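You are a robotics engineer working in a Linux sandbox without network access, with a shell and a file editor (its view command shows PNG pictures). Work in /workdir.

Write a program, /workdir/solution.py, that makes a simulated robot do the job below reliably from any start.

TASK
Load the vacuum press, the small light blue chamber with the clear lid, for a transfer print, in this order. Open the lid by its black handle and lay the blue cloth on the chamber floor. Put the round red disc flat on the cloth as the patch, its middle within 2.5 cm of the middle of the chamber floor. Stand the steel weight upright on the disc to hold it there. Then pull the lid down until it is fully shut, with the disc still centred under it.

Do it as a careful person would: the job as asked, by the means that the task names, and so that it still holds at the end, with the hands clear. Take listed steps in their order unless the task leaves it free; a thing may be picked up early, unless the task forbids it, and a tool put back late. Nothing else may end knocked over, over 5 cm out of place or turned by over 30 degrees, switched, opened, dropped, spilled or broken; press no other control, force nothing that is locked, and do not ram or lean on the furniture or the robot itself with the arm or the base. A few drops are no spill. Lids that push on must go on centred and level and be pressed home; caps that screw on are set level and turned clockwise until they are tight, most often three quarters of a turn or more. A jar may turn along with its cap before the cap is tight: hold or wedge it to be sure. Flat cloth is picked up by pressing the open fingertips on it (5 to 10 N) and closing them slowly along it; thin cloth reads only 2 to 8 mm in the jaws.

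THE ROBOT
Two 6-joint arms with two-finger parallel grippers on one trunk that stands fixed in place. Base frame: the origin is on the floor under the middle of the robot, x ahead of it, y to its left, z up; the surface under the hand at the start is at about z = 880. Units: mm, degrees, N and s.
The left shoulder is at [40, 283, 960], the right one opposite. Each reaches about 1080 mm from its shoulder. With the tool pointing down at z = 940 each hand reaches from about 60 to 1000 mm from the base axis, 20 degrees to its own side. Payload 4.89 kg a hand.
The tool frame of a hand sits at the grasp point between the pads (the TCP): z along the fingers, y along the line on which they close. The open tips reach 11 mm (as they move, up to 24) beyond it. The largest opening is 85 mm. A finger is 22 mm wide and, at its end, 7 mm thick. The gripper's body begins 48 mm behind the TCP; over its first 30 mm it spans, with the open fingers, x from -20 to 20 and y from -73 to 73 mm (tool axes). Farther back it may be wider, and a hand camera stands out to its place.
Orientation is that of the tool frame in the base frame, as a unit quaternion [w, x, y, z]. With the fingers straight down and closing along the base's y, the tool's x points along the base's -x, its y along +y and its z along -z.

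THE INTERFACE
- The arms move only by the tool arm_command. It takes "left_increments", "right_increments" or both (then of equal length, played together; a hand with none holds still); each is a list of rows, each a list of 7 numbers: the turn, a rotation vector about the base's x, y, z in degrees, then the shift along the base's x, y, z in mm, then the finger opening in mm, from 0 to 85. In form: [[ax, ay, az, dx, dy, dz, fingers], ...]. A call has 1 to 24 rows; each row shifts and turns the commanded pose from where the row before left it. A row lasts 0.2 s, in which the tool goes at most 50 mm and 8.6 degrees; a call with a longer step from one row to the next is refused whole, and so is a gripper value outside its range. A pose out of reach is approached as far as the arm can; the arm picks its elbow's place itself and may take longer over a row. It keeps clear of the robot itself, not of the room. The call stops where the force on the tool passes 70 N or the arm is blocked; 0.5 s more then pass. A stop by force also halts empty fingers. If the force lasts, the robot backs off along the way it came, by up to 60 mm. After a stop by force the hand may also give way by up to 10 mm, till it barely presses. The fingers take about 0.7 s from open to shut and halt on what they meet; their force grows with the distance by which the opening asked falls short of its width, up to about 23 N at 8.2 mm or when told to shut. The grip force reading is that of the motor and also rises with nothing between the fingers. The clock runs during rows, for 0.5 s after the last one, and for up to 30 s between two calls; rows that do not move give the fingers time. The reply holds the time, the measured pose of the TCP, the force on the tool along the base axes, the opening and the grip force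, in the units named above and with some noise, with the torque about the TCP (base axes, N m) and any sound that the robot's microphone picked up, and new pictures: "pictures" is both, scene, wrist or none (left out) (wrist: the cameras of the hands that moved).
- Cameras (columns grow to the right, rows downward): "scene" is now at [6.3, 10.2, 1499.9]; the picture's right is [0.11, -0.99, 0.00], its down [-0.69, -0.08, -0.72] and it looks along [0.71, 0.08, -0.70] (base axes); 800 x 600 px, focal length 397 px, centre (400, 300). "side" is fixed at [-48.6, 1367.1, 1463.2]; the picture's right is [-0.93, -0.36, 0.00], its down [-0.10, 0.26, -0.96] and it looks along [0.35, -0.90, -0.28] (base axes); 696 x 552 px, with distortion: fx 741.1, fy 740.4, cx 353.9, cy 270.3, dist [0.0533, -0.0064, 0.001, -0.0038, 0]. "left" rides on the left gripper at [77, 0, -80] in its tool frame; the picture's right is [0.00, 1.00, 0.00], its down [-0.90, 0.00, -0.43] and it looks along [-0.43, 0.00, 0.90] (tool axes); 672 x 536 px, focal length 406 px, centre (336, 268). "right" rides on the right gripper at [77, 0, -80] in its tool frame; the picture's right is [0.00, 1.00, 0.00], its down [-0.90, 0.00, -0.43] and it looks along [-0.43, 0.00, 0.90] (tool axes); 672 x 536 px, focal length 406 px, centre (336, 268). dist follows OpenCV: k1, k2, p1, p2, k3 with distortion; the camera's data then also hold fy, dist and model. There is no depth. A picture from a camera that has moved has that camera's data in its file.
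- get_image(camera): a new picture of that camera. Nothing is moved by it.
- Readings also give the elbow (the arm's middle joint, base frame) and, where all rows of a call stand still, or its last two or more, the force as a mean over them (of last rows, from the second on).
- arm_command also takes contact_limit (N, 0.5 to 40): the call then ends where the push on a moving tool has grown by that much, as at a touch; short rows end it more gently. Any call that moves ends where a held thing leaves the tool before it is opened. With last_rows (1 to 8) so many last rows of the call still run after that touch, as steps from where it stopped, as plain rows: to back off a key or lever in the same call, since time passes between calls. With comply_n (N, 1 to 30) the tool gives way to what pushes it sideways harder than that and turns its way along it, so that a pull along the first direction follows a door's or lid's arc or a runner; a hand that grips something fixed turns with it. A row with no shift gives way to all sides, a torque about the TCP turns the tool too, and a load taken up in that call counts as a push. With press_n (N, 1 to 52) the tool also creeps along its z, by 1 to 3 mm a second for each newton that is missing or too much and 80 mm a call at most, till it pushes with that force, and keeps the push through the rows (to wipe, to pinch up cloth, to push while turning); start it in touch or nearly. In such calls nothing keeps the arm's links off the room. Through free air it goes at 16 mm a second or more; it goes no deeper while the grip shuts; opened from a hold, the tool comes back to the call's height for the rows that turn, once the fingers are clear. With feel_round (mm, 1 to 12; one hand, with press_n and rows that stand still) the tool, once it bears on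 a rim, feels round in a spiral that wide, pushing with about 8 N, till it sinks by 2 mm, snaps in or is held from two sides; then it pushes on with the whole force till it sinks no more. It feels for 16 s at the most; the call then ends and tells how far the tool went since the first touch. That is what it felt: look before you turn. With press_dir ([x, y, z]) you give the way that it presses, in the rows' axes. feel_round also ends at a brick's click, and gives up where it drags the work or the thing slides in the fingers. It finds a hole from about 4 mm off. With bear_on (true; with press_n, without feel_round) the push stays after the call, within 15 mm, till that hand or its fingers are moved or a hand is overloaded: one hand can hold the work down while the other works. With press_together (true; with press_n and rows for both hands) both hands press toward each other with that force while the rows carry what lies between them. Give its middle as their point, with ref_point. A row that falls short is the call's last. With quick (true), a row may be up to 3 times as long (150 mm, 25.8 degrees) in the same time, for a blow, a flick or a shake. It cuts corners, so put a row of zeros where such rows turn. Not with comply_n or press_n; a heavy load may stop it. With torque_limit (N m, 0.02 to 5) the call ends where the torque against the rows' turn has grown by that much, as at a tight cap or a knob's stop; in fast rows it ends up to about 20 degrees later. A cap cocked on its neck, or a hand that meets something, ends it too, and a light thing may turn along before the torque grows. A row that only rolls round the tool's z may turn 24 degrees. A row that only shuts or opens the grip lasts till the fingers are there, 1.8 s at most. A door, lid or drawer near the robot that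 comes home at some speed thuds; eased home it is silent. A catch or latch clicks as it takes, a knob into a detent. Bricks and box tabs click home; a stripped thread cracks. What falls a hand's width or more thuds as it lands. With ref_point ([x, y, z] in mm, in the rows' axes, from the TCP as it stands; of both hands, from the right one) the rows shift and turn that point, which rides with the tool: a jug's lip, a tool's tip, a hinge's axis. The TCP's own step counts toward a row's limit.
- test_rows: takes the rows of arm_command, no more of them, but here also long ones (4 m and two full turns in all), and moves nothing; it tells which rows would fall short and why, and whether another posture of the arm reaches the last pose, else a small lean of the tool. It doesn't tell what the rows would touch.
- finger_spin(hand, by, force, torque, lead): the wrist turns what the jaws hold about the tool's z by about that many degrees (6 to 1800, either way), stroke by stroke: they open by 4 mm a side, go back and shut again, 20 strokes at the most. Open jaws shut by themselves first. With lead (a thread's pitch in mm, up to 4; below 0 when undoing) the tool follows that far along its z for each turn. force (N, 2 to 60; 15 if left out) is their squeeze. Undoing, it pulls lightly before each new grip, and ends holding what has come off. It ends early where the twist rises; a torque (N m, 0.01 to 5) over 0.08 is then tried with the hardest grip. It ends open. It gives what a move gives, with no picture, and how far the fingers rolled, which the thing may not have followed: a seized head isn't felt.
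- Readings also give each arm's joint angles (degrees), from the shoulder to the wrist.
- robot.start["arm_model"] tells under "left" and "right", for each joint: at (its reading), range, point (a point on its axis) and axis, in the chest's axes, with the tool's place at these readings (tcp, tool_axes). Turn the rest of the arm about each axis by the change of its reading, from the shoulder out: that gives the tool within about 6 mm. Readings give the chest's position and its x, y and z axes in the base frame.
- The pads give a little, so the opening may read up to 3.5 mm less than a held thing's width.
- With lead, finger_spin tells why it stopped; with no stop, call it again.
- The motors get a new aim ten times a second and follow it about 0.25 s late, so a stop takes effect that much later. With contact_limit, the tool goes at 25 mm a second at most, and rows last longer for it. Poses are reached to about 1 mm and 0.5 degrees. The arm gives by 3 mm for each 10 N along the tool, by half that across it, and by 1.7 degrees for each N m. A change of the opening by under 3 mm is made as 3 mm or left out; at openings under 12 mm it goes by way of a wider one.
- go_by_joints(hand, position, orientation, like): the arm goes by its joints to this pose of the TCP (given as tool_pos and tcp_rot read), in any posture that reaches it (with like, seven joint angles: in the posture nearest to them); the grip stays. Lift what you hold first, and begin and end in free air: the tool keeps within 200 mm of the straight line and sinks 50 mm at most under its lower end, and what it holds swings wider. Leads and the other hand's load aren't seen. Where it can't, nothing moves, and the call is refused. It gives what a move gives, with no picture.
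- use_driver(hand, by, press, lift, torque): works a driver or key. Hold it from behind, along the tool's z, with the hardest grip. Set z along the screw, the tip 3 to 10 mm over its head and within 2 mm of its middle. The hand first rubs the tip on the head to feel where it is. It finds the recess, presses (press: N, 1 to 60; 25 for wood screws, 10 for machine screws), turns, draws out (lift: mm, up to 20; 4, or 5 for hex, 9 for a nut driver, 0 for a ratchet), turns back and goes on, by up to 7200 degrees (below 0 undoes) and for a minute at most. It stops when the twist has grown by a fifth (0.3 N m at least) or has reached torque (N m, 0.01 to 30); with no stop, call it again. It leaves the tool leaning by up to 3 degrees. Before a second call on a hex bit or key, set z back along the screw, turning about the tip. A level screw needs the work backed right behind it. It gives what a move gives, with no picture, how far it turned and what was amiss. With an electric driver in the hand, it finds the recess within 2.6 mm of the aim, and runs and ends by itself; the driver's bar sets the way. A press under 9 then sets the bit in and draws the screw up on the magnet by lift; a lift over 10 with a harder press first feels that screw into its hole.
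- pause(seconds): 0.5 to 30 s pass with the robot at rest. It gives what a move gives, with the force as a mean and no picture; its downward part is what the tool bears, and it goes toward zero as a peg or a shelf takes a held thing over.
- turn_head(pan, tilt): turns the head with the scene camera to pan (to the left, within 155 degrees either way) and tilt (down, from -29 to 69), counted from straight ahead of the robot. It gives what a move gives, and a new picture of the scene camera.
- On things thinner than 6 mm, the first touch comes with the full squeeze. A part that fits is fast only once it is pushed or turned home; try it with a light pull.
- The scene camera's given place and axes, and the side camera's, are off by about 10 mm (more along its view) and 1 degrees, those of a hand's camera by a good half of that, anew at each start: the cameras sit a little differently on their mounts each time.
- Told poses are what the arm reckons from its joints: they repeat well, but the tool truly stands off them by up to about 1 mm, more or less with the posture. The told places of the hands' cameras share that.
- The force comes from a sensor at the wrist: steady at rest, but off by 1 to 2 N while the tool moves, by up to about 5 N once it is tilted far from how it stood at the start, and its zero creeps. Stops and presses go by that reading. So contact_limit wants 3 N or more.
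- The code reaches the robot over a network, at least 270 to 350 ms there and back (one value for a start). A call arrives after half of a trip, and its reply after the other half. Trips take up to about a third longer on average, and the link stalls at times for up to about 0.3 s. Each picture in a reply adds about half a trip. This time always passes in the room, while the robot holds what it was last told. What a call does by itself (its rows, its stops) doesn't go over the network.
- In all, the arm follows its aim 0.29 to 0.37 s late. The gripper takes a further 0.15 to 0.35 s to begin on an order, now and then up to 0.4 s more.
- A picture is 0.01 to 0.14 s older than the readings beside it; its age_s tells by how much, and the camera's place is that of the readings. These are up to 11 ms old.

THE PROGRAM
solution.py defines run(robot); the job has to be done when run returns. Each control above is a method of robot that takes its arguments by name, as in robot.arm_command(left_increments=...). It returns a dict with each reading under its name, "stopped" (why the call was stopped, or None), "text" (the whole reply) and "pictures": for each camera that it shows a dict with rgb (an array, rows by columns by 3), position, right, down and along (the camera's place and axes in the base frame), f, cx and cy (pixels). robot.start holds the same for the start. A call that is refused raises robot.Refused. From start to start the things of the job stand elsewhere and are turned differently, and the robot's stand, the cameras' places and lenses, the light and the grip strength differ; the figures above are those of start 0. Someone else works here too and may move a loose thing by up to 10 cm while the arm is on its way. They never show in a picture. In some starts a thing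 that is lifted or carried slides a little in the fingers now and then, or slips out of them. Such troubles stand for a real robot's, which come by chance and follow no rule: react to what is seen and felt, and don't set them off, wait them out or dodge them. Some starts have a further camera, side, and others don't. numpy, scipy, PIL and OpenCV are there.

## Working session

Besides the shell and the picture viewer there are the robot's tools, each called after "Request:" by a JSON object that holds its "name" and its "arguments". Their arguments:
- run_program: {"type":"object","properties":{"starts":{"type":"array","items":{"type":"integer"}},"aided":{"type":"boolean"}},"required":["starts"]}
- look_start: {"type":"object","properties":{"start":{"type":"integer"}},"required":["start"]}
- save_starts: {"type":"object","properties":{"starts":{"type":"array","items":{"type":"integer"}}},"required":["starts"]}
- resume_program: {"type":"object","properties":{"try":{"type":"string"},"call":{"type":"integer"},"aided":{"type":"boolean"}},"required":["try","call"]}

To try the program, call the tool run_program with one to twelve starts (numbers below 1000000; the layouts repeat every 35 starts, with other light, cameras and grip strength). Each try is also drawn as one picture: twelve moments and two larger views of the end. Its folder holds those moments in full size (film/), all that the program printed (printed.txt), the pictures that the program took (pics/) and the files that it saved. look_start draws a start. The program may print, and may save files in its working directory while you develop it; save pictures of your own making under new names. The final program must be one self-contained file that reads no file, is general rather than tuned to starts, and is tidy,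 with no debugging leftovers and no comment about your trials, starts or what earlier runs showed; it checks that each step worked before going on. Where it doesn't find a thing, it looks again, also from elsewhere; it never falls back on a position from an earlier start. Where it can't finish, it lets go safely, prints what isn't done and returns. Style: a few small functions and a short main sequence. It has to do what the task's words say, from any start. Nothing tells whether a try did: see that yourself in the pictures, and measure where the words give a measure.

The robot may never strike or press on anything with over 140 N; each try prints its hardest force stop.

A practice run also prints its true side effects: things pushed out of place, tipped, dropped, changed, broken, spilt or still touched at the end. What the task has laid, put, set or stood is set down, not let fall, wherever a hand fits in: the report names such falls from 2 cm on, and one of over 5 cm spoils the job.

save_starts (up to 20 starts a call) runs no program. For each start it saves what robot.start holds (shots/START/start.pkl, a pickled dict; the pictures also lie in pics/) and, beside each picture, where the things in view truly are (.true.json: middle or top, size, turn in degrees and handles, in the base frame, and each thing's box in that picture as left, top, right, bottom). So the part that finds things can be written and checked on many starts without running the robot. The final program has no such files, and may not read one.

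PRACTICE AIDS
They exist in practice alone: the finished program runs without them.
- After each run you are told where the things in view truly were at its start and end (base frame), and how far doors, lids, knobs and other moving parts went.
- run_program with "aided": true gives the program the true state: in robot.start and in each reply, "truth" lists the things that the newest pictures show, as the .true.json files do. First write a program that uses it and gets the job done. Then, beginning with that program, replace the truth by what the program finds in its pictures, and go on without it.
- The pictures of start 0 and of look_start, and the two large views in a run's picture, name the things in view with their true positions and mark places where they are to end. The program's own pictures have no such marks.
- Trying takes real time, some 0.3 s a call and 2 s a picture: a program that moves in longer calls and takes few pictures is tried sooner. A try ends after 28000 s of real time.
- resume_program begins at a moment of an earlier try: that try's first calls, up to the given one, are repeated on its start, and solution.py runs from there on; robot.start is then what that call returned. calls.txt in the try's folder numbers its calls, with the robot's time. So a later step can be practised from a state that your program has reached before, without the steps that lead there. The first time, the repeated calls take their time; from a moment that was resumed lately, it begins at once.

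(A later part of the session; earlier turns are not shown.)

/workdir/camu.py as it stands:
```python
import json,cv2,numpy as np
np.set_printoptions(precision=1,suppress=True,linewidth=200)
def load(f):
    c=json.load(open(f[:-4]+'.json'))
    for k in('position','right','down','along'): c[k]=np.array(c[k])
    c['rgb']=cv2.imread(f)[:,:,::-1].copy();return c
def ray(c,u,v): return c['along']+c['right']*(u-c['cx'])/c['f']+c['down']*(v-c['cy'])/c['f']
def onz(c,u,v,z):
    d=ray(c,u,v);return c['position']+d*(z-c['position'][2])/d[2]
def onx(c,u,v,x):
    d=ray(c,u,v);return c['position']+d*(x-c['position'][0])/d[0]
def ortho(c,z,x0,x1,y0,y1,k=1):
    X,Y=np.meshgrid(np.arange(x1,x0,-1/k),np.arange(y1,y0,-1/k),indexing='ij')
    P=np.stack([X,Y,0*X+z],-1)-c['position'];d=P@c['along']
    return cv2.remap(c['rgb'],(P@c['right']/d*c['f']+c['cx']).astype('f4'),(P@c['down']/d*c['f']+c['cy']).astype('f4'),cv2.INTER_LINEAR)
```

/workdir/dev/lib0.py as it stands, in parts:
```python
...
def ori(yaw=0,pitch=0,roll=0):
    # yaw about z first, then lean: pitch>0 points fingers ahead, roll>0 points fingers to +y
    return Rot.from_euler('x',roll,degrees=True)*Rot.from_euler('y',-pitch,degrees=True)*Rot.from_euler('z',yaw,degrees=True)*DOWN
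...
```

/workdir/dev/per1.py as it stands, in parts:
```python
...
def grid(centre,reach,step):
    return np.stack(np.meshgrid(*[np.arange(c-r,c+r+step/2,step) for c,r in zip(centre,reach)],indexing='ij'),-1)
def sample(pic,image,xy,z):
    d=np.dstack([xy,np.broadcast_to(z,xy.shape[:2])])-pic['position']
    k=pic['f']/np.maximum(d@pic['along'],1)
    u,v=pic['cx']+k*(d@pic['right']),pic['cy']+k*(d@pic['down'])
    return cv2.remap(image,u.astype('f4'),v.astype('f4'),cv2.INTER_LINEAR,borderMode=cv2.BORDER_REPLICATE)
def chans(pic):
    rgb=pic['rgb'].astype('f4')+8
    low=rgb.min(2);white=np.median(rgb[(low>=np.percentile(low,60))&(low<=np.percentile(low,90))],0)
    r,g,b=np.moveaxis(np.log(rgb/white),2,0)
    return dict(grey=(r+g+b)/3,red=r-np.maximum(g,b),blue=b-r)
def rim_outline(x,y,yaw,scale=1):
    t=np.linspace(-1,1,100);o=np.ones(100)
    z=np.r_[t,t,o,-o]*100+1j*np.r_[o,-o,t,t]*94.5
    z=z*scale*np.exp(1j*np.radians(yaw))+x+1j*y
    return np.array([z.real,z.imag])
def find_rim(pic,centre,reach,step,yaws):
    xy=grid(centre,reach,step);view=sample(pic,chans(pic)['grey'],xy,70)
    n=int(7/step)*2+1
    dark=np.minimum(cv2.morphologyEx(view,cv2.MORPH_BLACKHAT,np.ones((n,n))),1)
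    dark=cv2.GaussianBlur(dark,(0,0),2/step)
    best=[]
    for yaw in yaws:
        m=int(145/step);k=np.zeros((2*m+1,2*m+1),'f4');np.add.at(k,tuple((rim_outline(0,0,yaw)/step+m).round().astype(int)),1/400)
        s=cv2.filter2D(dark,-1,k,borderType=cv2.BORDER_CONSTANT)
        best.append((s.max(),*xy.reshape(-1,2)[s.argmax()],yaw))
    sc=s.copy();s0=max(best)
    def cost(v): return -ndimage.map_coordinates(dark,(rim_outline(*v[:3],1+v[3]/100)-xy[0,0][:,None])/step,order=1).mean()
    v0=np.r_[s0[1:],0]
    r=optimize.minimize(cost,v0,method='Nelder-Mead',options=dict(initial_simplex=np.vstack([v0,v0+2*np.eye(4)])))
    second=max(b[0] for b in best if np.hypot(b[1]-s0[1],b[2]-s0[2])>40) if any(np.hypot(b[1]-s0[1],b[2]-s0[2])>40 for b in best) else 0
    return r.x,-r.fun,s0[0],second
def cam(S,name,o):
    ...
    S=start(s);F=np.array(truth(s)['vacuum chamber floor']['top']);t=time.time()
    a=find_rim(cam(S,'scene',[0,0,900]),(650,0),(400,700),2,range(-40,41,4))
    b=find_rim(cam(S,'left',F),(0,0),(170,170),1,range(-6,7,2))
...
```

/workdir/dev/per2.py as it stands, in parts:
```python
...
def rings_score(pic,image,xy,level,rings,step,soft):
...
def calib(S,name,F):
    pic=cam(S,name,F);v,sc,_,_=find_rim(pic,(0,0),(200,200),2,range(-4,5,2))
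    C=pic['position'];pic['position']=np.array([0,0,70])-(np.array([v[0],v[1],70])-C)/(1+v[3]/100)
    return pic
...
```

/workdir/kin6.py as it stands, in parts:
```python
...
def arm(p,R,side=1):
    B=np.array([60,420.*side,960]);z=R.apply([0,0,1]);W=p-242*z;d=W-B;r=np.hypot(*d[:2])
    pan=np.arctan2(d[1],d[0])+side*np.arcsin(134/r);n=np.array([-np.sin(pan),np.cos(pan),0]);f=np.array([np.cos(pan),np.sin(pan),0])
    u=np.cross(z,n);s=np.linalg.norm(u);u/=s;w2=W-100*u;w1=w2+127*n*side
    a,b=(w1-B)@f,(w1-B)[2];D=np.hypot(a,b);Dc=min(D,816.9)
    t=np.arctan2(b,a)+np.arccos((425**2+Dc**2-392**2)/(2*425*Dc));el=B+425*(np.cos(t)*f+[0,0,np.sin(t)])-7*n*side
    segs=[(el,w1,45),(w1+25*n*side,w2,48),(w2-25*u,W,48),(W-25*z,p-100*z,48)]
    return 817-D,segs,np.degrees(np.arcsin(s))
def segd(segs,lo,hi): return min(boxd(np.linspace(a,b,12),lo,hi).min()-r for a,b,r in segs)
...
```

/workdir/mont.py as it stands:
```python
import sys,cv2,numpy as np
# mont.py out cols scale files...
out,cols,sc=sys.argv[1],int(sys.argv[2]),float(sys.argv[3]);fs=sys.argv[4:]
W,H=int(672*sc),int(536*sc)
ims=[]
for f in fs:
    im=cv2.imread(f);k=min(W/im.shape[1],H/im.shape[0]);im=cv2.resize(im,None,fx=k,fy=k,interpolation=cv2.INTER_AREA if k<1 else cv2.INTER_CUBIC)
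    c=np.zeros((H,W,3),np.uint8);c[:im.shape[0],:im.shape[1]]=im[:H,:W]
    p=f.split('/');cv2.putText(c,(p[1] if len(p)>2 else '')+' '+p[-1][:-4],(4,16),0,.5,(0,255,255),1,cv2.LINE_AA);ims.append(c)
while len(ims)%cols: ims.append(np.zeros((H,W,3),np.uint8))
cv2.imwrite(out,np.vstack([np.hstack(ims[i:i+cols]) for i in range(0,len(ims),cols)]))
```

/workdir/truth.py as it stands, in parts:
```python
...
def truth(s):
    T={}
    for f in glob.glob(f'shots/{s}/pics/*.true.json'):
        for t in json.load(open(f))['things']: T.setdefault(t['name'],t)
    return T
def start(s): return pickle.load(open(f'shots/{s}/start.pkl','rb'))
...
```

View /workdir/v/m.png

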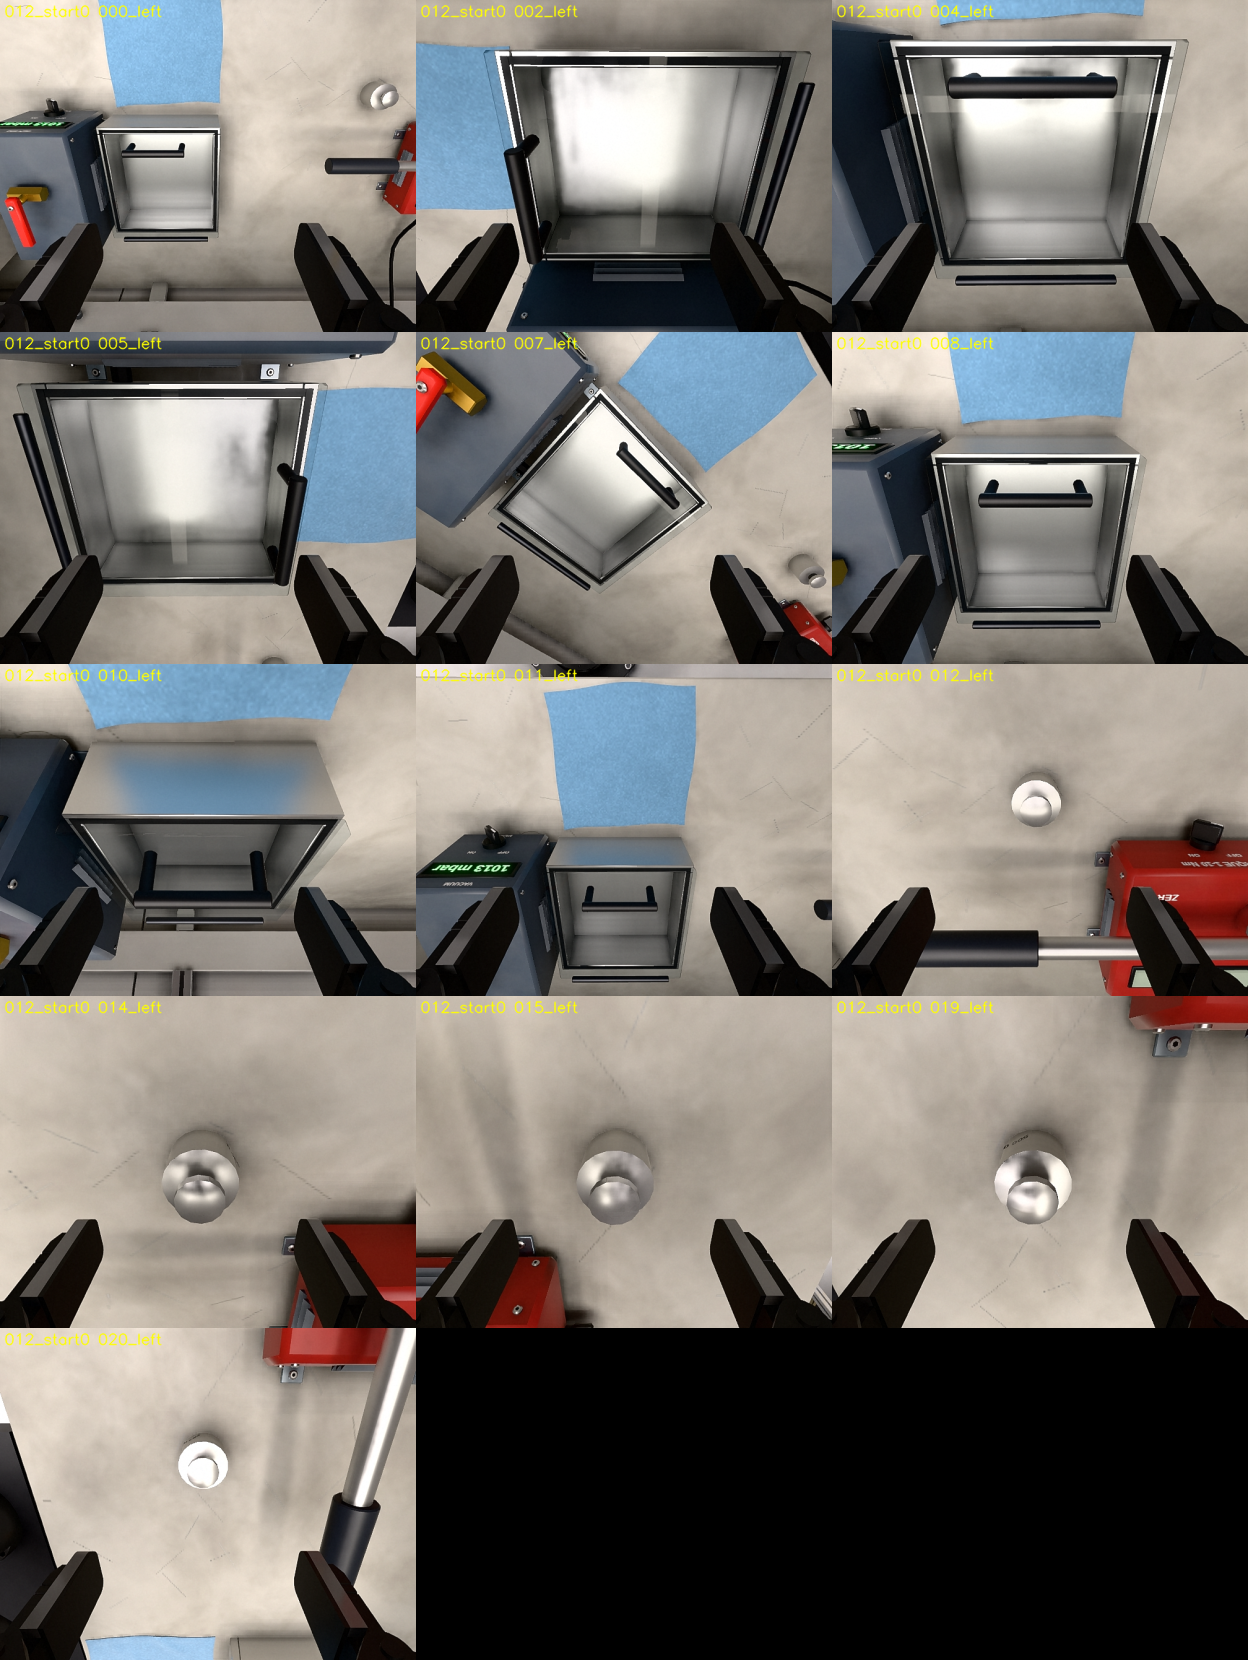

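```bash
cd /workdir; cat > dev/bundle.py <<'E'
from per2 import *
from camu import load
from scipy.spatial.transform import Rotation as Rot
import glob
def fix(c,b):
    A=np.c_[c['right'],c['down'],c['along']];B=A@Rot.from_rotvec(np.radians(b[3:])).as_matrix()
    d=dict(c);d['position']=c['position']+A@b[:3];d['right'],d['down'],d['along']=B.T;return d
def toz(c,uv,z):
    d=c['along']+np.outer((uv[:,0]-c['cx'])/c['f'],c['right'])+np.outer((uv[:,1]-c['cy'])/c['f'],c['down'])
    return c['position']+d*((z-c['position'][2])/d[:,2])[:,None]
def proj(c,P):
    d=P-c['position'];k=c['f']/(d@c['along']);return np.c_[c['cx']+k*(d@c['right']),c['cy']+k*(d@c['down'])]
F=np.array([568,157,900.])
if __name__=='__main__':
  obs=[]
  for si,s in enumerate((0,5)):
    for f in sorted(glob.glob(f'runs/012_start{s}/pics/*left.png'))[1:8]:
        c=load(f);c['position']=c['position']-F
        v,sc,_,_=find_rim(c,(0,0),(150,150),1,range(-2,3,1));print(f,v,round(sc,2))
        g=chans(c)['grey'];O=rim_outline(*v[:3],1+v[3]/100).T
        for side,n in enumerate(([0,1],[0,-1],[1,0],[-1,0])):
            ws=[]
            for p in O[side*100+8:side*100+92:3]:
                t=np.arange(-9,9.01,.1);pr=np.exp(sample(c,g,(p+t[:,None]*n)[None],70)[0]);mid=pr[75:105].min();i0=75+pr[75:105].argmin()
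                l,r=pr[:i0].max(),pr[i0:].max()
                if min(l,r)<2.5*mid:continue
                a=i0;b=i0
                while pr[a]<(mid+min(l,r))/2:a-=1
                while pr[b]<(mid+min(l,r))/2:b+=1
                w=t[b]-t[a]
                if not 4<w<8.5:continue
                ws.append(w);q=p+(t[a]+t[b])/2*np.array(n);obs.append((si,c,side,proj(c,np.array([[*q,70]]))))
            print('   ',side,len(ws),np.median(ws) if ws else 0,end='')
        print()
  def res(x):
    out=[];cache={}
    for si,c,side,uv in obs:
        if id(c) not in cache: cache[id(c)]=fix(c,x[5+6*si:11+6*si])
        P=toz(cache[id(c)],uv,x[0])[0];out.append([P[1]-x[1],P[1]-x[2],P[0]-x[3],P[0]-x[4]][side])
    return np.array(out)
  r=optimize.least_squares(res,np.r_[70,94.5,-94.5,100,-100,np.zeros(12)],loss='soft_l1',f_scale=.3)
  np.set_printoptions(precision=2);print(r.x[:5],r.x[5:].reshape(2,6),np.std(r.fun),np.median(abs(r.fun)))
  np.save('dev/bias012.npy',r.x[5:].reshape(2,6))
E
python dev/bundle.py
```

```text
runs/012_start0/pics/002_left.png [-4.   1.5  0.   2.1] 0.8
    0 28 6.099999999999978    1 27 6.5999999999999766    2 24 6.8999999999999755    3 15 6.199999999999978
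runs/012_start0/pics/004_left.png [27.9 -4.5  0.   1.1] 0.73
    0 18 6.349999999999977    1 26 6.499999999999977    2 0 0    3 22 5.59999999999998
runs/012_start0/pics/005_left.png [ 7.1 -0.5  0.   2.1] 0.83
    0 28 6.799999999999976    1 28 6.0499999999999785    2 25 6.8999999999999755    3 23 7.399999999999974
runs/012_start0/pics/007_left.png [26.9 -4.5 -0.   1.1] 0.78
    0 27 6.199999999999978    1 27 6.099999999999978    2 28 6.799999999999976    3 16 5.099999999999982
runs/012_start0/pics/008_left.png [ 0.4 -5.  -0.   2.6] 0.88
    0 28 6.549999999999977    1 28 6.499999999999977    2 3 7.899999999999972    3 28 5.899999999999979
runs/012_start0/pics/010_left.png [-3.1 -4.9 -0.3  2.1] 0.81
    0 22 6.8999999999999755    1 24 6.8999999999999755    2 0 0    3 25 7.199999999999974
runs/012_start0/pics/011_left.png [-0.9 -5.5 -0.   2.1] 0.9
    0 28 6.649999999999976    1 28 6.5999999999999766    2 19 7.899999999999972    3 28 6.349999999999977
runs/012_start5/pics/002_left.png [ 1.5 -0.5 -0.   8.5] 0.84
    0 26 6.399999999999977    1 28 6.8999999999999755    2 23 7.199999999999974    3 16 6.799999999999976
runs/012_start5/pics/004_left.png [11.   7.6 -0.   1. ] 0.64
    0 27 6.799999999999976    1 0 0    2 0 0    3 23 5.4999999999999805
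runs/012_start5/pics/005_left.png [0.5 1.5 0.  8.5] 0.85
    0 28 6.999999999999975    1 28 6.399999999999977    2 25 7.199999999999974    3 19 7.399999999999974
runs/012_start5/pics/007_left.png [14.5  9.8 -0.  -3.5] 0.61
    0 28 6.449999999999977    1 0 0    2 16 7.849999999999972    3 18 5.099999999999982
runs/012_start5/pics/008_left.png [39.3  0.5 -0.   5.3] 0.72
    0 26 6.699999999999976    1 26 6.799999999999976    2 0 0    3 20 7.099999999999975
runs/012_start5/pics/010_left.png [-21.8 -19.5   0.  -13.8] 0.59
    0 0 0    1 28 7.199999999999974    2 0 0    3 24 7.799999999999972
runs/012_start5/pics/011_left.png [ 58.9 -15.   -0.1  -9.1] 0.63
    0 0 0    1 24 6.799999999999976    2 0 0    3 0 0
[  64.09   96.3   -94.79  103.7  -101.17] [[ 2.11 -3.14  7.88 -0.28  0.65  0.17]
 [-2.23 -0.19 18.67  0.61  0.41 -0.05]] 8.134648764272084 0.2256965179005519
```

```bash
cd /workdir; python - <<'E'
s=open('dev/per1.py').read()
s=s.replace("def find_rim(pic,centre,reach,step,yaws):","def find_rim(pic,centre,reach,step,yaws,scales=range(-12,13,2)):")
s=s.replace("    for yaw in yaws:\n        m=int(145/step)","    for yaw,sc in ((a,b) for a in yaws for b in scales):\n        m=int(160/step)")
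s=s.replace("rim_outline(0,0,yaw)/step","rim_outline(0,0,yaw,1+sc/100)/step").replace("[s.argmax()],yaw))","[s.argmax()],yaw,sc))").replace("v0=np.r_[s0[1:],0]","v0=np.array(s0[1:],float)").replace(">40",">12")
s=s.replace("return r.x,-r.fun,s0[0],second","return r.x,-r.fun,s0[0],second").replace("range(-40,41,4))","range(-40,41,4),(-3,0,3))")
open('dev/per1.py','w').write(s)
s=open('dev/bundle.py').read()
s=s.replace("v,sc,_,_=find_rim(c,(0,0),(150,150),1,range(-2,3,1));print(f,v,round(sc,2))","v,sc,s1,s2=find_rim(c,(0,0),(160,160),1,range(-2,3,1));print(f,v,'%.2f %.2f %.2f'%(sc,s1,s2))").replace("np.median(ws) if ws else 0","round(np.median(ws),1) if ws else 0")
open('dev/bundle.py','w').write(s)
E
python dev/bundle.py
```

```text
runs/012_start0/pics/002_left.png [-3.9  1.5 -0.   2.1] 0.80 0.80 0.67
    0 28 6.1    1 27 6.6    2 24 6.8    3 17 6.3
runs/012_start0/pics/004_left.png [ 0.1 -4.4  0.3  2.6] 0.84 0.83 0.70
    0 23 6.4    1 28 6.4    2 5 8.1    3 28 6.0
runs/012_start0/pics/005_left.png [ 7.1 -0.5 -0.   2.1] 0.83 0.83 0.65
    0 28 6.8    1 28 6.0    2 25 6.9    3 23 7.4
runs/012_start0/pics/007_left.png [ 4.5 -4.9 -0.   2.5] 0.86 0.86 0.74
    0 28 6.3    1 28 6.0    2 16 7.6    3 28 5.9
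runs/012_start0/pics/008_left.png [ 0.4 -5.  -0.   2.6] 0.88 0.86 0.64
    0 28 6.5    1 28 6.5    2 3 7.9    3 28 5.9
runs/012_start0/pics/010_left.png [-3.1 -4.9 -0.3  2.1] 0.81 0.82 0.53
    0 23 7.0    1 24 6.9    2 0 0    3 25 7.2
runs/012_start0/pics/011_left.png [-0.9 -5.5 -0.   2.1] 0.90 0.90 0.62
    0 28 6.6    1 28 6.6    2 19 7.9    3 28 6.3
runs/012_start5/pics/002_left.png [ 1.5 -0.5 -0.   8.5] 0.84 0.82 0.51
    0 26 6.4    1 28 6.9    2 23 7.2    3 16 6.8
runs/012_start5/pics/004_left.png [ 1.  1. -0.  9.] 0.87 0.85 0.70
    0 26 6.7    1 27 6.8    2 1 8.4    3 28 6.6
runs/012_start5/pics/005_left.png [0.5 1.5 0.  8.5] 0.85 0.83 0.50
    0 28 7.0    1 28 6.4    2 25 7.2    3 19 7.4
runs/012_start5/pics/007_left.png [ 2.8  1.1 -0.   6.8] 0.84 0.83 0.61
    0 28 6.4    1 25 6.2    2 21 7.9    3 28 6.1
runs/012_start5/pics/008_left.png [ 5.   0.9 -0.   8. ] 0.87 0.87 0.67
    0 28 6.7    1 28 6.7    2 2 8.5    3 28 6.5
runs/012_start5/pics/010_left.png [ 7.  -3.6  0.  14. ] 0.70 0.64 0.59
    0 18 7.4    1 10 4.5    2 0 0    3 23 7.7
runs/012_start5/pics/011_left.png [10.9  0.  -0.   7.9] 0.85 0.85 0.64
    0 28 7.0    1 28 6.8    2 5 8.4    3 28 6.8
[  66.29   96.31  -94.83  103.66 -102.64] [[ 2.97 -2.12  5.53 -0.25  0.49  0.09]
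 [-2.11  0.87 17.01  0.58  0.38 -0.05]] 0.8634003362378225 0.17386065525171546
```

```bash
cd /workdir; python - <<'E'
from truth import *
import numpy as np
for s in range(35):
    S=start(s)
    print(s,[ (k,p['rgb'].shape[:2],round(p['f']),round(p['cx']),round(p['cy']),{a:b for a,b in p.items() if a in('fy','dist','model')}) for k,p in S['pictures'].items() if k!='side'])
print(start(5)['pictures']['left'].keys())
E
cat runs/012_start5/pics/002_left.json; cat runs/012_start0/pics/002_left.json
```

```text
0 [('scene', (600, 800), 397, 400, 300, {}), ('right', (536, 672), 406, 336, 268, {}), ('left', (536, 672), 406, 336, 268, {})]
1 [('scene', (600, 800), 416, 400, 300, {}), ('right', (536, 672), 406, 336, 268, {}), ('left', (536, 672), 406, 336, 268, {})]
2 [('scene', (600, 800), 363, 400, 300, {}), ('right', (536, 672), 406, 336, 268, {}), ('left', (536, 672), 406, 336, 268, {})]
3 [('scene', (600, 800), 414, 400, 300, {}), ('right', (536, 672), 406, 336, 268, {}), ('left', (536, 672), 406, 336, 268, {})]
4 [('scene', (600, 800), 362, 400, 300, {}), ('right', (536, 672), 406, 336, 268, {}), ('left', (536, 672), 406, 336, 268, {})]
5 [('scene', (600, 800), 392, 400, 300, {}), ('right', (536, 672), 406, 336, 268, {}), ('left', (536, 672), 406, 336, 268, {})]
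6 [('scene', (600, 800), 322, 400, 300, {}), ('right', (536, 672), 406, 336, 268, {}), ('left', (536, 672), 406, 336, 268, {})]
7 [('scene', (600, 800), 374, 400, 300, {}), ('right', (536, 672), 406, 336, 268, {}), ('left', (536, 672), 406, 336, 268, {})]
8 [('scene', (600, 800), 366, 400, 300, {}), ('right', (536, 672), 406, 336, 268, {}), ('left', (536, 672), 406, 336, 268, {})]
9 [('scene', (600, 800), 360, 400, 300, {}), ('right', (536, 672), 406, 336, 268, {}), ('left', (536, 672), 406, 336, 268, {})]
10 [('scene', (600, 800), 342, 400, 300, {}), ('right', (536, 672), 406, 336, 268, {}), ('left', (536, 672), 406, 336, 268, {})]
11 [('scene', (600, 800), 298, 400, 300, {}), ('right', (536, 672), 406, 336, 268, {}), ('left', (536, 672), 406, 336, 268, {})]
12 [('scene', (600, 800), 401, 400, 300, {}), ('right', (536, 672), 406, 336, 268, {}), ('left', (536, 672), 406, 336, 268, {})]
13 [('scene', (600, 800), 406, 400, 300, {}), ('right', (536, 672), 406, 336, 268, {}), ('left', (536, 672), 406, 336, 268, {})]
14 [('scene', (600, 800), 357, 400, 300, {}), ('right', (536, 672), 406, 336, 268, {}), ('left', (536, 672), 406, 336, 268, {})]
15 [('scene', (600, 800), 379, 400, 300, {}), ('right', (536, 672), 406, 336, 268, {}), ('left', (536, 672), 406, 336, 268, {})]
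16 [('scene', (600, 800), 338, 400, 300, {}), ('right', (536, 672), 406, 336, 268, {}), ('left', (536, 672), 406, 336, 268, {})]
17 [('scene', (600, 800), 396, 400, 300, {}), ('right', (536, 672), 406, 336, 268, {}), ('left', (536, 672), 406, 336, 268, {})]
18 [('scene', (600, 800), 338, 400, 300, {}), ('right', (536, 672), 406, 336, 268, {}), ('left', (536, 672), 406, 336, 268, {})]
19 [('scene', (600, 800), 390, 400, 300, {}), ('right', (536, 672), 406, 336, 268, {}), ('left', (536, 672), 406, 336, 268, {})]
20 [('scene', (600, 800), 321, 400, 300, {}), ('right', (536, 672), 406, 336, 268, {}), ('left', (536, 672), 406, 336, 268, {})]
21 [('scene', (600, 800), 312, 400, 300, {}), ('right', (536, 672), 406, 336, 268, {}), ('left', (536, 672), 406, 336, 268, {})]
22 [('scene', (600, 800), 305, 400, 300, {}), ('right', (536, 672), 406, 336, 268, {}), ('left', (536, 672), 406, 336, 268, {})]
23 [('scene', (600, 800), 310, 400, 300, {}), ('right', (536, 672), 406, 336, 268, {}), ('left', (536, 672), 406, 336, 268, {})]
24 [('scene', (600, 800), 396, 400, 300, {}), ('right', (536, 672), 406, 336, 268, {}), ('left', (536, 672), 406, 336, 268, {})]
25 [('scene', (600, 800), 329, 400, 300, {}), ('right', (536, 672), 406, 336, 268, {}), ('left', (536, 672), 406, 336, 268, {})]
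26 [('scene', (600, 800), 391, 400, 300, {}), ('right', (536, 672), 406, 336, 268, {}), ('left', (536, 672), 406, 336, 268, {})]
27 [('scene', (600, 800), 342, 400, 300, {}), ('right', (536, 672), 406, 336, 268, {}), ('left', (536, 672), 406, 336, 268, {})]
28 [('scene', (600, 800), 306, 400, 300, {}), ('right', (536, 672), 406, 336, 268, {}), ('left', (536, 672), 406, 336, 268, {})]
29 [('scene', (600, 800), 371, 400, 300, {}), ('right', (536, 672), 406, 336, 268, {}), ('left', (536, 672), 406, 336, 268, {})]
30 [('scene', (600, 800), 320, 400, 300, {}), ('right', (536, 672), 406, 336, 268, {}), ('left', (536, 672), 406, 336, 268, {})]
31 [('scene', (600, 800), 365, 400, 300, {}), ('right', (536, 672), 406, 336, 268, {}), ('left', (536, 672), 406, 336, 268, {})]
32 [('scene', (600, 800), 299, 400, 300, {}), ('right', (536, 672), 406, 336, 268, {}), ('left', (536, 672), 406, 336, 268, {})]
33 [('scene', (600, 800), 328, 400, 300, {}), ('right', (536, 672), 406, 336, 268, {}), ('left', (536, 672), 406, 336, 268, {})]
34 [('scene', (600, 800), 302, 400, 300, {}), ('right', (536, 672), 406, 336, 268, {}), ('left', (536, 672), 406, 336, 268, {})]
dict_keys(['position', 'right', 'down', 'along', 'f', 'cx', 'cy', 'age_s', 'rgb'])
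{"position": [547.7, 264.8, 1170.4], "right": [1.0, 0.0036, 0.0018], "down": [0.0024, -0.9025, 0.4305], "along": [0.0032, -0.4305, -0.9025], "f": 405.6, "cx": 336.0, "cy": 268.0, "age_s": 0.037}{"position": [548.9, 263.6, 1170.5], "right": [1.0, 0.0014, -0.0008], "down": [0.0016, -0.904, 0.4275], "along": [-0.0001, -0.4276, -0.904], "f": 405.6, "cx": 336.0, "cy": 268.0, "age_s": 0.091}
```

```bash
cd /workdir; sed -i 's/\*100+1j\*np.r_\[o,-o,t,t\]\*94.5/*103+1j*np.r_[o,-o,t,t]*95.5/; s/xy,70)/xy,66.5)/' dev/per1.py; sed -i 's/0,0,70\]/0,0,66.5]/; s/v\[1\],70\]/v[1],66.5]/' dev/per2.py; cat > dev/per4.py <<'E'
from bundle import *
B=np.load('dev/bias012.npy')
for si,s in enumerate((0,5)):
    fs=sorted(glob.glob(f'runs/012_start{s}/pics/*left.png'));est=[];cs=[]
    for f in (fs[1],fs[3]):
        c=load(f);c['position']=c['position']-F
        v,sc,s1,s2=find_rim(c,(0,0),(160,160),1,range(-2,3,1));C=c['position']
        est.append(C+(np.array([v[0],v[1],66.5])-C)/(1+v[3]/100));cs.append(np.c_[c['right'],c['down'],c['along']]);print(v,sc,s2)
    m=np.mean(est,0);m[2]=66.5;print('F err',m,'bias',[A.T@(m-e) for A,e in zip(cs,est)],B[si])
    W=np.array(truth(s)['test weight']['centre'])-F
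    xy=grid(W[:2],(40,40),.5)
    for lo,hi,zs,rs in ((0,0,range(-4,5,2),np.arange(21,24,.5)),(0,0,range(34,44,1),np.arange(20,24,.5)),(0,0,range(46,57),np.arange(11,17,.5))):
        res=[]
        cams=[]
        for f in fs[8:11]:
            c=load(f);c['position']=c['position']-F;c=fix(c,B[si]);cams.append((c,chans(c)['grey']))
        for z in zs:
            for r in rs:
                sc=np.mean([rings_score(c,g,xy,-20,[(z,r)],.5,.01) for c,g in cams],0)
                res.append((round(float(sc.max()),2),z,float(r),xy.reshape(-1,2)[sc.argmax()]-W[:2]))
        print(sorted(res,key=lambda r:-r[0])[:4])
E
python dev/per4.py
```

```text
[-3.5 -0.2 -0.   2.4] 0.8507775664329529 0.70963275
[ 7.8  1.5 -0.   2.1] 0.8585878014564514 0.6682797
F err [ 1.7  0.8 66.5] bias [array([ 5.6, -0.7,  5. ]), array([ 5.6, -0.5,  4.6])] [ 3.  -2.1  5.5 -0.2  0.5  0.1]
[(0.46, 4, 23.5, array([ 3. , -2.5])), (0.44, 2, 23.5, array([ 3.5, -2.5])), (0.43, 0, 23.5, array([6.5, 0. ])), (0.43, 4, 23.0, array([ 3. , -2.5]))]
[(0.69, 36, 23.0, array([1. , 0.5])), (0.69, 37, 23.0, array([1. , 0.5])), (0.68, 34, 23.0, array([1.5, 1. ])), (0.68, 35, 23.0, array([1. , 0.5]))]
[(0.64, 46, 11.0, array([1., 0.])), (0.62, 46, 11.5, array([1., 0.])), (0.62, 47, 11.0, array([0.5, 0. ])), (0.61, 47, 11.5, array([0.5, 0. ]))]
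[ 2.1 -2.4 -0.1  8.5] 0.8601540923118591 0.5228856
[1.2 3.5 0.  8.4] 0.8687690496444702 0.5135862
F err [-0.1  0.6 66.5] bias [array([-0.4, -1.8, 16.9]), array([-0.4, -2.1, 17.4])] [-2.1  0.9 17.   0.6  0.4 -0.1]
[(0.41, 0, 23.5, array([6. , 0.5])), (0.41, 2, 23.0, array([5.5, 0.5])), (0.41, 2, 23.5, array([5.5, 0. ])), (0.41, 4, 23.0, array([4.5, 0. ]))]
[(0.68, 37, 22.5, array([0. , 0.5])), (0.68, 38, 22.5, array([0., 0.])), (0.68, 39, 22.5, array([-0.5,  0. ])), (0.68, 40, 22.5, array([-0.5,  0. ]))]
[(0.61, 46, 11.0, array([1., 0.])), (0.61, 46, 11.5, array([1., 0.])), (0.61, 47, 11.0, array([0.5, 0. ])), (0.6, 47, 11.5, array([1., 0.]))]
```

```bash
cd /workdir; cat > dev/per5.py <<'E'
from bundle import *
B=np.load('dev/bias012.npy')
zs=range(44,55,2);rs=np.arange(10,15.6,1)
for idx in ((8,9,10),(7,11)):
  T=np.zeros((len(zs),len(rs)));n=0
  for si,s in enumerate((0,5)):
    fs=sorted(glob.glob(f'runs/012_start{s}/pics/*left.png'))[1:]
    W=np.array(truth(s)['test weight']['centre'])-F
    xy=grid(W[:2]+.5,(40,40),1)
    for i in idx:
        c=load(fs[i]);c['position']=c['position']-F;c=fix(c,B[si]);g=chans(c)['grey'];n+=1
        for a,z in enumerate(zs):
            for b,r in enumerate(rs): T[a,b]+=rings_score(c,g,xy,-20,[(z,r)],1,.01)[40,40]
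  print(rs);print((T/n*100).round())
c=load('runs/012_start0/pics/014_left.png');d=load('runs/012_start5/pics/015_left.png')
cv2.imwrite('v/m.png',cv2.resize(np.hstack([c['rgb'][170:400,220:440],d['rgb'][170:400,220:440]])[...,::-1],None,fx=2.5,fy=2.5,interpolation=cv2.INTER_CUBIC))
E
python dev/per5.py
```

```text
[10. 11. 12. 13. 14. 15.]
[[46. 47. 48. 48. 44. 35.]
 [51. 52. 51. 47. 41. 33.]
 [51. 55. 53. 47. 39. 34.]
 [45. 50. 50. 47. 44. 42.]
 [36. 42. 47. 52. 55. 53.]
 [27. 36. 48. 57. 61. 57.]]
[10. 11. 12. 13. 14. 15.]
[[44. 40. 40. 43. 42. 34.]
 [47. 44. 40. 39. 38. 32.]
 [50. 49. 44. 37. 34. 31.]
 [47. 50. 44. 36. 31. 31.]
 [41. 45. 42. 35. 32. 34.]
 [34. 37. 36. 37. 39. 40.]]
```

View /workdir/v/m.png

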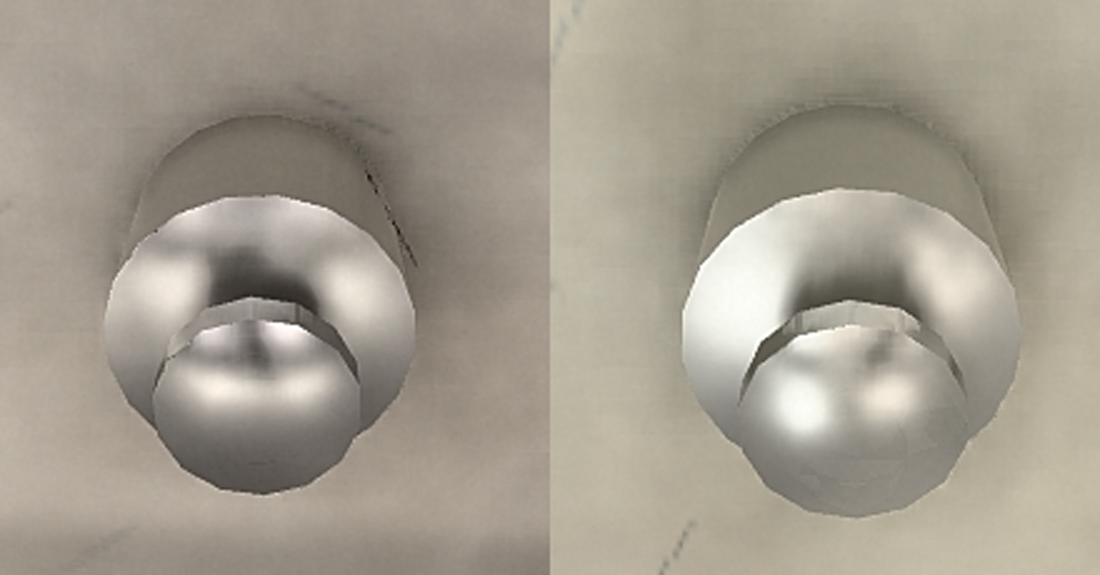

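```bash
cd /workdir; cat > dev/plan1.py <<'E'
from kin6 import *
from truth import *
EQ=np.array([[-109,-97,-102,102,70],[92,150,-106,106,310],[-109,109,-102,-90,70],[-109,109,90,102,70],
 [-120,102,-253,-121,140],[-146,-120,-202,-172,42],[-45,60,-215,-160,190],[-120,300,-900,-377,290],[-165,-120,-660,-630,210],
 [-112,60,465,680,55],[-135,-112,545,580,25],[-65,-35,325,600,102]],float)
HB=[(-11,11,35,43,-20,18),(-11,11,-43,-35,-20,18),(-12,12,35,62,-48,-20),(-12,12,-62,-35,-48,-20),(-20,20,-73,73,-90,-48),(-58,55,-25,25,-103,-65),(55,100,-22,22,-110,-62),(-34,34,-34,34,-160,-78),(-40,40,-15,15,-160,-78),(-45,45,-45,45,-290,-160)]
HP=np.vstack([np.stack(np.meshgrid(*[np.linspace(b[i],b[i+1],7) for i in(0,2,4)]),-1).reshape(-1,3) for b in HB])
def room(P):
    lo=np.c_[EQ[:,0],EQ[:,2],EQ[:,4]*0-99];hi=EQ[:,[1,3,4]]
    return np.linalg.norm(np.maximum(0,np.maximum(lo[:,None]-P,P-hi[:,None])),axis=2).min()
def ori2(yaw,lean): return Rot.from_euler('z',yaw,degrees=True)*ori(0,lean)
def best(xy,tip):
    out=[]
    for lean in (0,10,20,30,35):
        o=[]
        for yaw in sorted(range(-90,91,15),key=abs):
            R=ori2(yaw,lean);a=np.radians(lean)
            p=np.r_[xy,tip+11*np.sin(a)]-R.apply([7*np.sign(lean),0,21])
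            o.append((round(room(R.apply(HP)+p)),yaw,p,R))
        out.append((lean,max(o,key=lambda v:min(v[0],15))))
    return out
for s in range(35):
    T=truth(s);F=np.array(T['vacuum chamber floor']['top'])
    for n,tip,side in(('metal disc',-19,-1),('test weight',-10,1)):
        c=np.array(T[n]['centre'])-F;b=best(c[:2],tip)
        if b[0][1][0]<15 or b[0][1][1]!=0:
            print(s,n,c[:2],[(l,v[0],v[1]) for l,v in b],[round(segd(arm(F+v[2],v[3],side)[1],F+[-120,-900,-20],F+[300,-377,290])) for l,v in b])
E
python dev/plan1.py
```

```text
3 test weight [-102.  162.] [(0, 8, -30), (10, 19, -45), (20, 15, -30), (30, 16, -30), (35, 15, -15)] [479, 501, 509, 519, 509]
4 metal disc [-105. -293.] [(0, 0, 0), (10, 0, 0), (20, 0, 0), (30, 0, 0), (35, 0, 0)] [-9, 25, 38, 45, 49]
4 test weight [-110.  419.] [(0, 0, 0), (10, 0, 0), (20, 5, 30), (30, 7, 30), (35, 8, 30)] [687, 689, 661, 652, 649]
5 metal disc [-162. -377.] [(0, 0, 0), (10, 0, 0), (20, 10, 0), (30, 28, 0), (35, 29, 0)] [-6, 8, 29, 48, 58]
6 metal disc [-190. -152.] [(0, 12, 0), (10, 21, 0), (20, 28, 0), (30, 30, 0), (35, 31, 0)] [21, 46, 76, 104, 117]
9 metal disc [-171. -150.] [(0, 0, 0), (10, 2, 0), (20, 14, -15), (30, 20, -15), (35, 21, -15)] [11, 34, 69, 100, 114]
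10 metal disc [-153. -330.] [(0, 2, 0), (10, 13, 0), (20, 18, 0), (30, 19, 0), (35, 20, 0)] [9, 19, 35, 51, 59]
11 metal disc [-175. -291.] [(0, 17, -15), (10, 22, -15), (20, 27, 0), (30, 41, 0), (35, 42, 0)] [40, 65, 76, 91, 99]
11 test weight [-98. 414.] [(0, 0, 0), (10, 0, 0), (20, 0, 0), (30, 4, 15), (35, 6, 15)] [670, 669, 669, 650, 648]
19 metal disc [-173. -279.] [(0, 12, -15), (10, 16, 75), (20, 21, 0), (30, 34, 0), (35, 37, 0)] [34, 37, 84, 97, 104]
21 test weight [-122.  292.] [(0, 18, -15), (10, 22, -15), (20, 27, 0), (30, 43, 0), (35, 44, 0)] [580, 588, 586, 590, 592]
23 metal disc [-152. -392.] [(0, 0, 0), (10, 0, 0), (20, 0, 0), (30, 18, 0), (35, 19, 0)] [-16, -2, 19, 38, 48]
27 metal disc [-192. -417.] [(0, 14, 0), (10, 23, 0), (20, 40, 0), (30, 58, 0), (35, 59, 0)] [24, 38, 59, 78, 88]
28 test weight [-131.  427.] [(0, 4, 0), (10, 11, 15), (20, 23, 30), (30, 24, 30), (35, 16, 15)] [679, 670, 649, 638, 656]
29 test weight [-172.  138.] [(0, 25, 15), (10, 25, 0), (20, 43, 0), (30, 49, 0), (35, 50, 0)] [470, 471, 474, 478, 480]
30 metal disc [-176. -260.] [(0, 5, 60), (10, 10, 60), (20, 21, 0), (30, 22, 0), (35, 23, 0)] [55, 63, 100, 113, 119]
31 test weight [-112.  412.] [(0, 0, 0), (10, 0, 0), (20, 7, 15), (30, 13, 30), (35, 14, 30)] [668, 667, 653, 628, 624]
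```

```bash
cd /workdir; cat > dev/ov.py <<'E'
from bundle import *
import sys
B=np.load('dev/bias012.npy')
def draw(c,boxes):
    im=cv2.resize(c['rgb'][...,::-1],None,fx=1,fy=1).copy()
    for x0,x1,y0,y1,z0,z1 in boxes:
        V=np.array([[x,y,z] for x in(x0,x1) for y in(y0,y1) for z in(z0,z1)],float)
        for i in range(8):
            for b in(1,2,4):
                if not i&b:
                    P=np.linspace(V[i],V[i|b],60);P=P[(P-c['position'])@c['along']>30]
                    if len(P)>1: cv2.polylines(im,[proj(c,P).round().astype('i4')],False,(0,255,0),1)
    return im
if __name__=='__main__':
    boxes=[[-112,12,465,680,-20,50],[-64,-36,325,430,72,100],[-120,102,-253,-121,-20,140],[-138,-120,-202,-172,10,40],[-107,107,-102,102,-20,66]]
    ims=[]
    for f in('012_left','020_left','007_left','011_left'):
        c=load(f'runs/012_start0/pics/{f}.png');c['position']=c['position']-F;ims.append(draw(fix(c,B[0]),boxes))
    cv2.imwrite('v/m.png',np.vstack([np.hstack(ims[:2]),np.hstack(ims[2:])]))
E
python dev/ov.py
```

```text
(no output)
```

View /workdir/v/m.png

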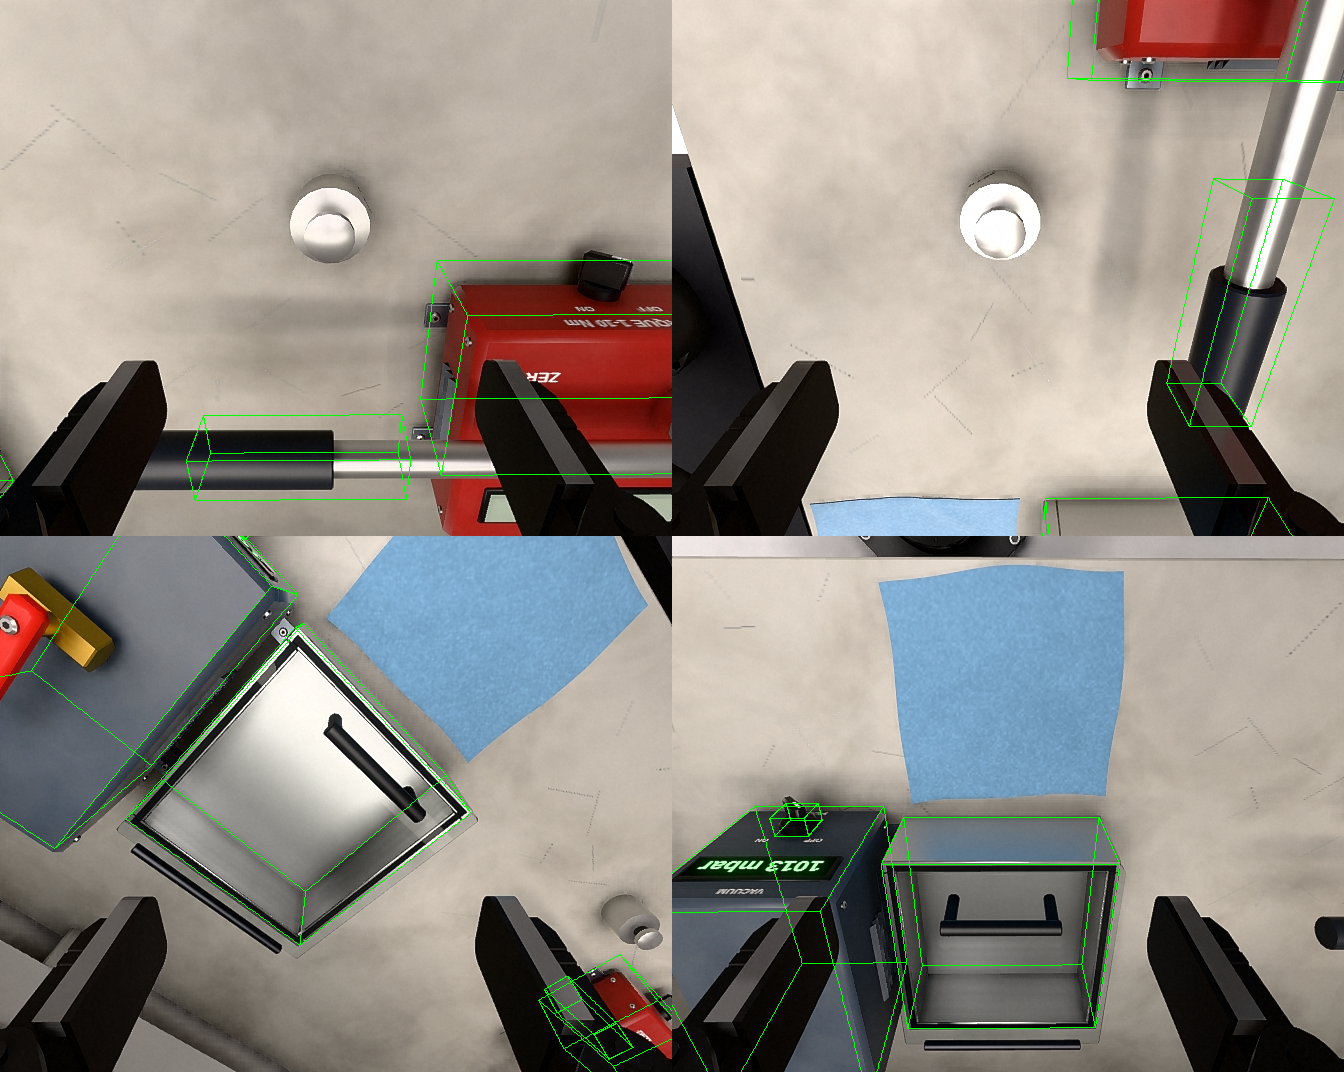

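```bash
cd /workdir; cat > dev/ov2.py <<'E'
from ov import *
def C(f,r='012_start0',b=B[0],F=F):
    c=load(f'runs/{r}/pics/{f}.png');c['position']=c['position']-F;return fix(c,b)
t=lambda c,u,v,z:toz(c,np.array([[u,v]],float),z)[0]
print('arm tip',t(C('011_left'),645,396,86))
c=C('012_left');print('grip end',t(c,333,432,86),t(c,333,489,86),'rod',t(c,400,441,86),t(c,400,478,86))
print('checker foot',t(c,455,285,-20),t(c,600,251,4),t(c,578,255,4),t(c,632,262,4),'tab',t(c,425,303,-18),t(c,425,328,-18),'top corner',[t(c,468,345,z) for z in(30,40,50)])
c=C('020_left');print('checker',t(c,1097-672,58,-20),t(c,1125-672,88,-18),t(c,1163-672,88,-18))
E
python dev/ov2.py; python mont.py v/m.png 2 0.95 runs/012_start0/pics/021_scene.png shots/11/pics/000_left.png shots/4/pics/000_right.png shots/23/pics/000_right.png
```

```text
arm tip [-48.  278.7  86. ]
grip end [-66.6 393.8  86. ] [-24.3 393.7  86. ] rod [-60.1 427.5  86. ] [-32.7 429.4  86. ]
checker foot [-92.9 480.1 -20. ] [-128.9  558.5    4. ] [-126.3  545.6    4. ] [-121.4  580.7    4. ] tab [-79.4 459.8 -18. ] [-58.1 461.8 -18. ] top corner [array([-77.8, 476.3,  30. ]), array([-85.2, 472.3,  40. ]), array([-92.5, 468.2,  50. ])]
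checker [-95.9 475.  -20. ] [-78.8 460.  -18. ] [-57.3 460.1 -18. ]
```

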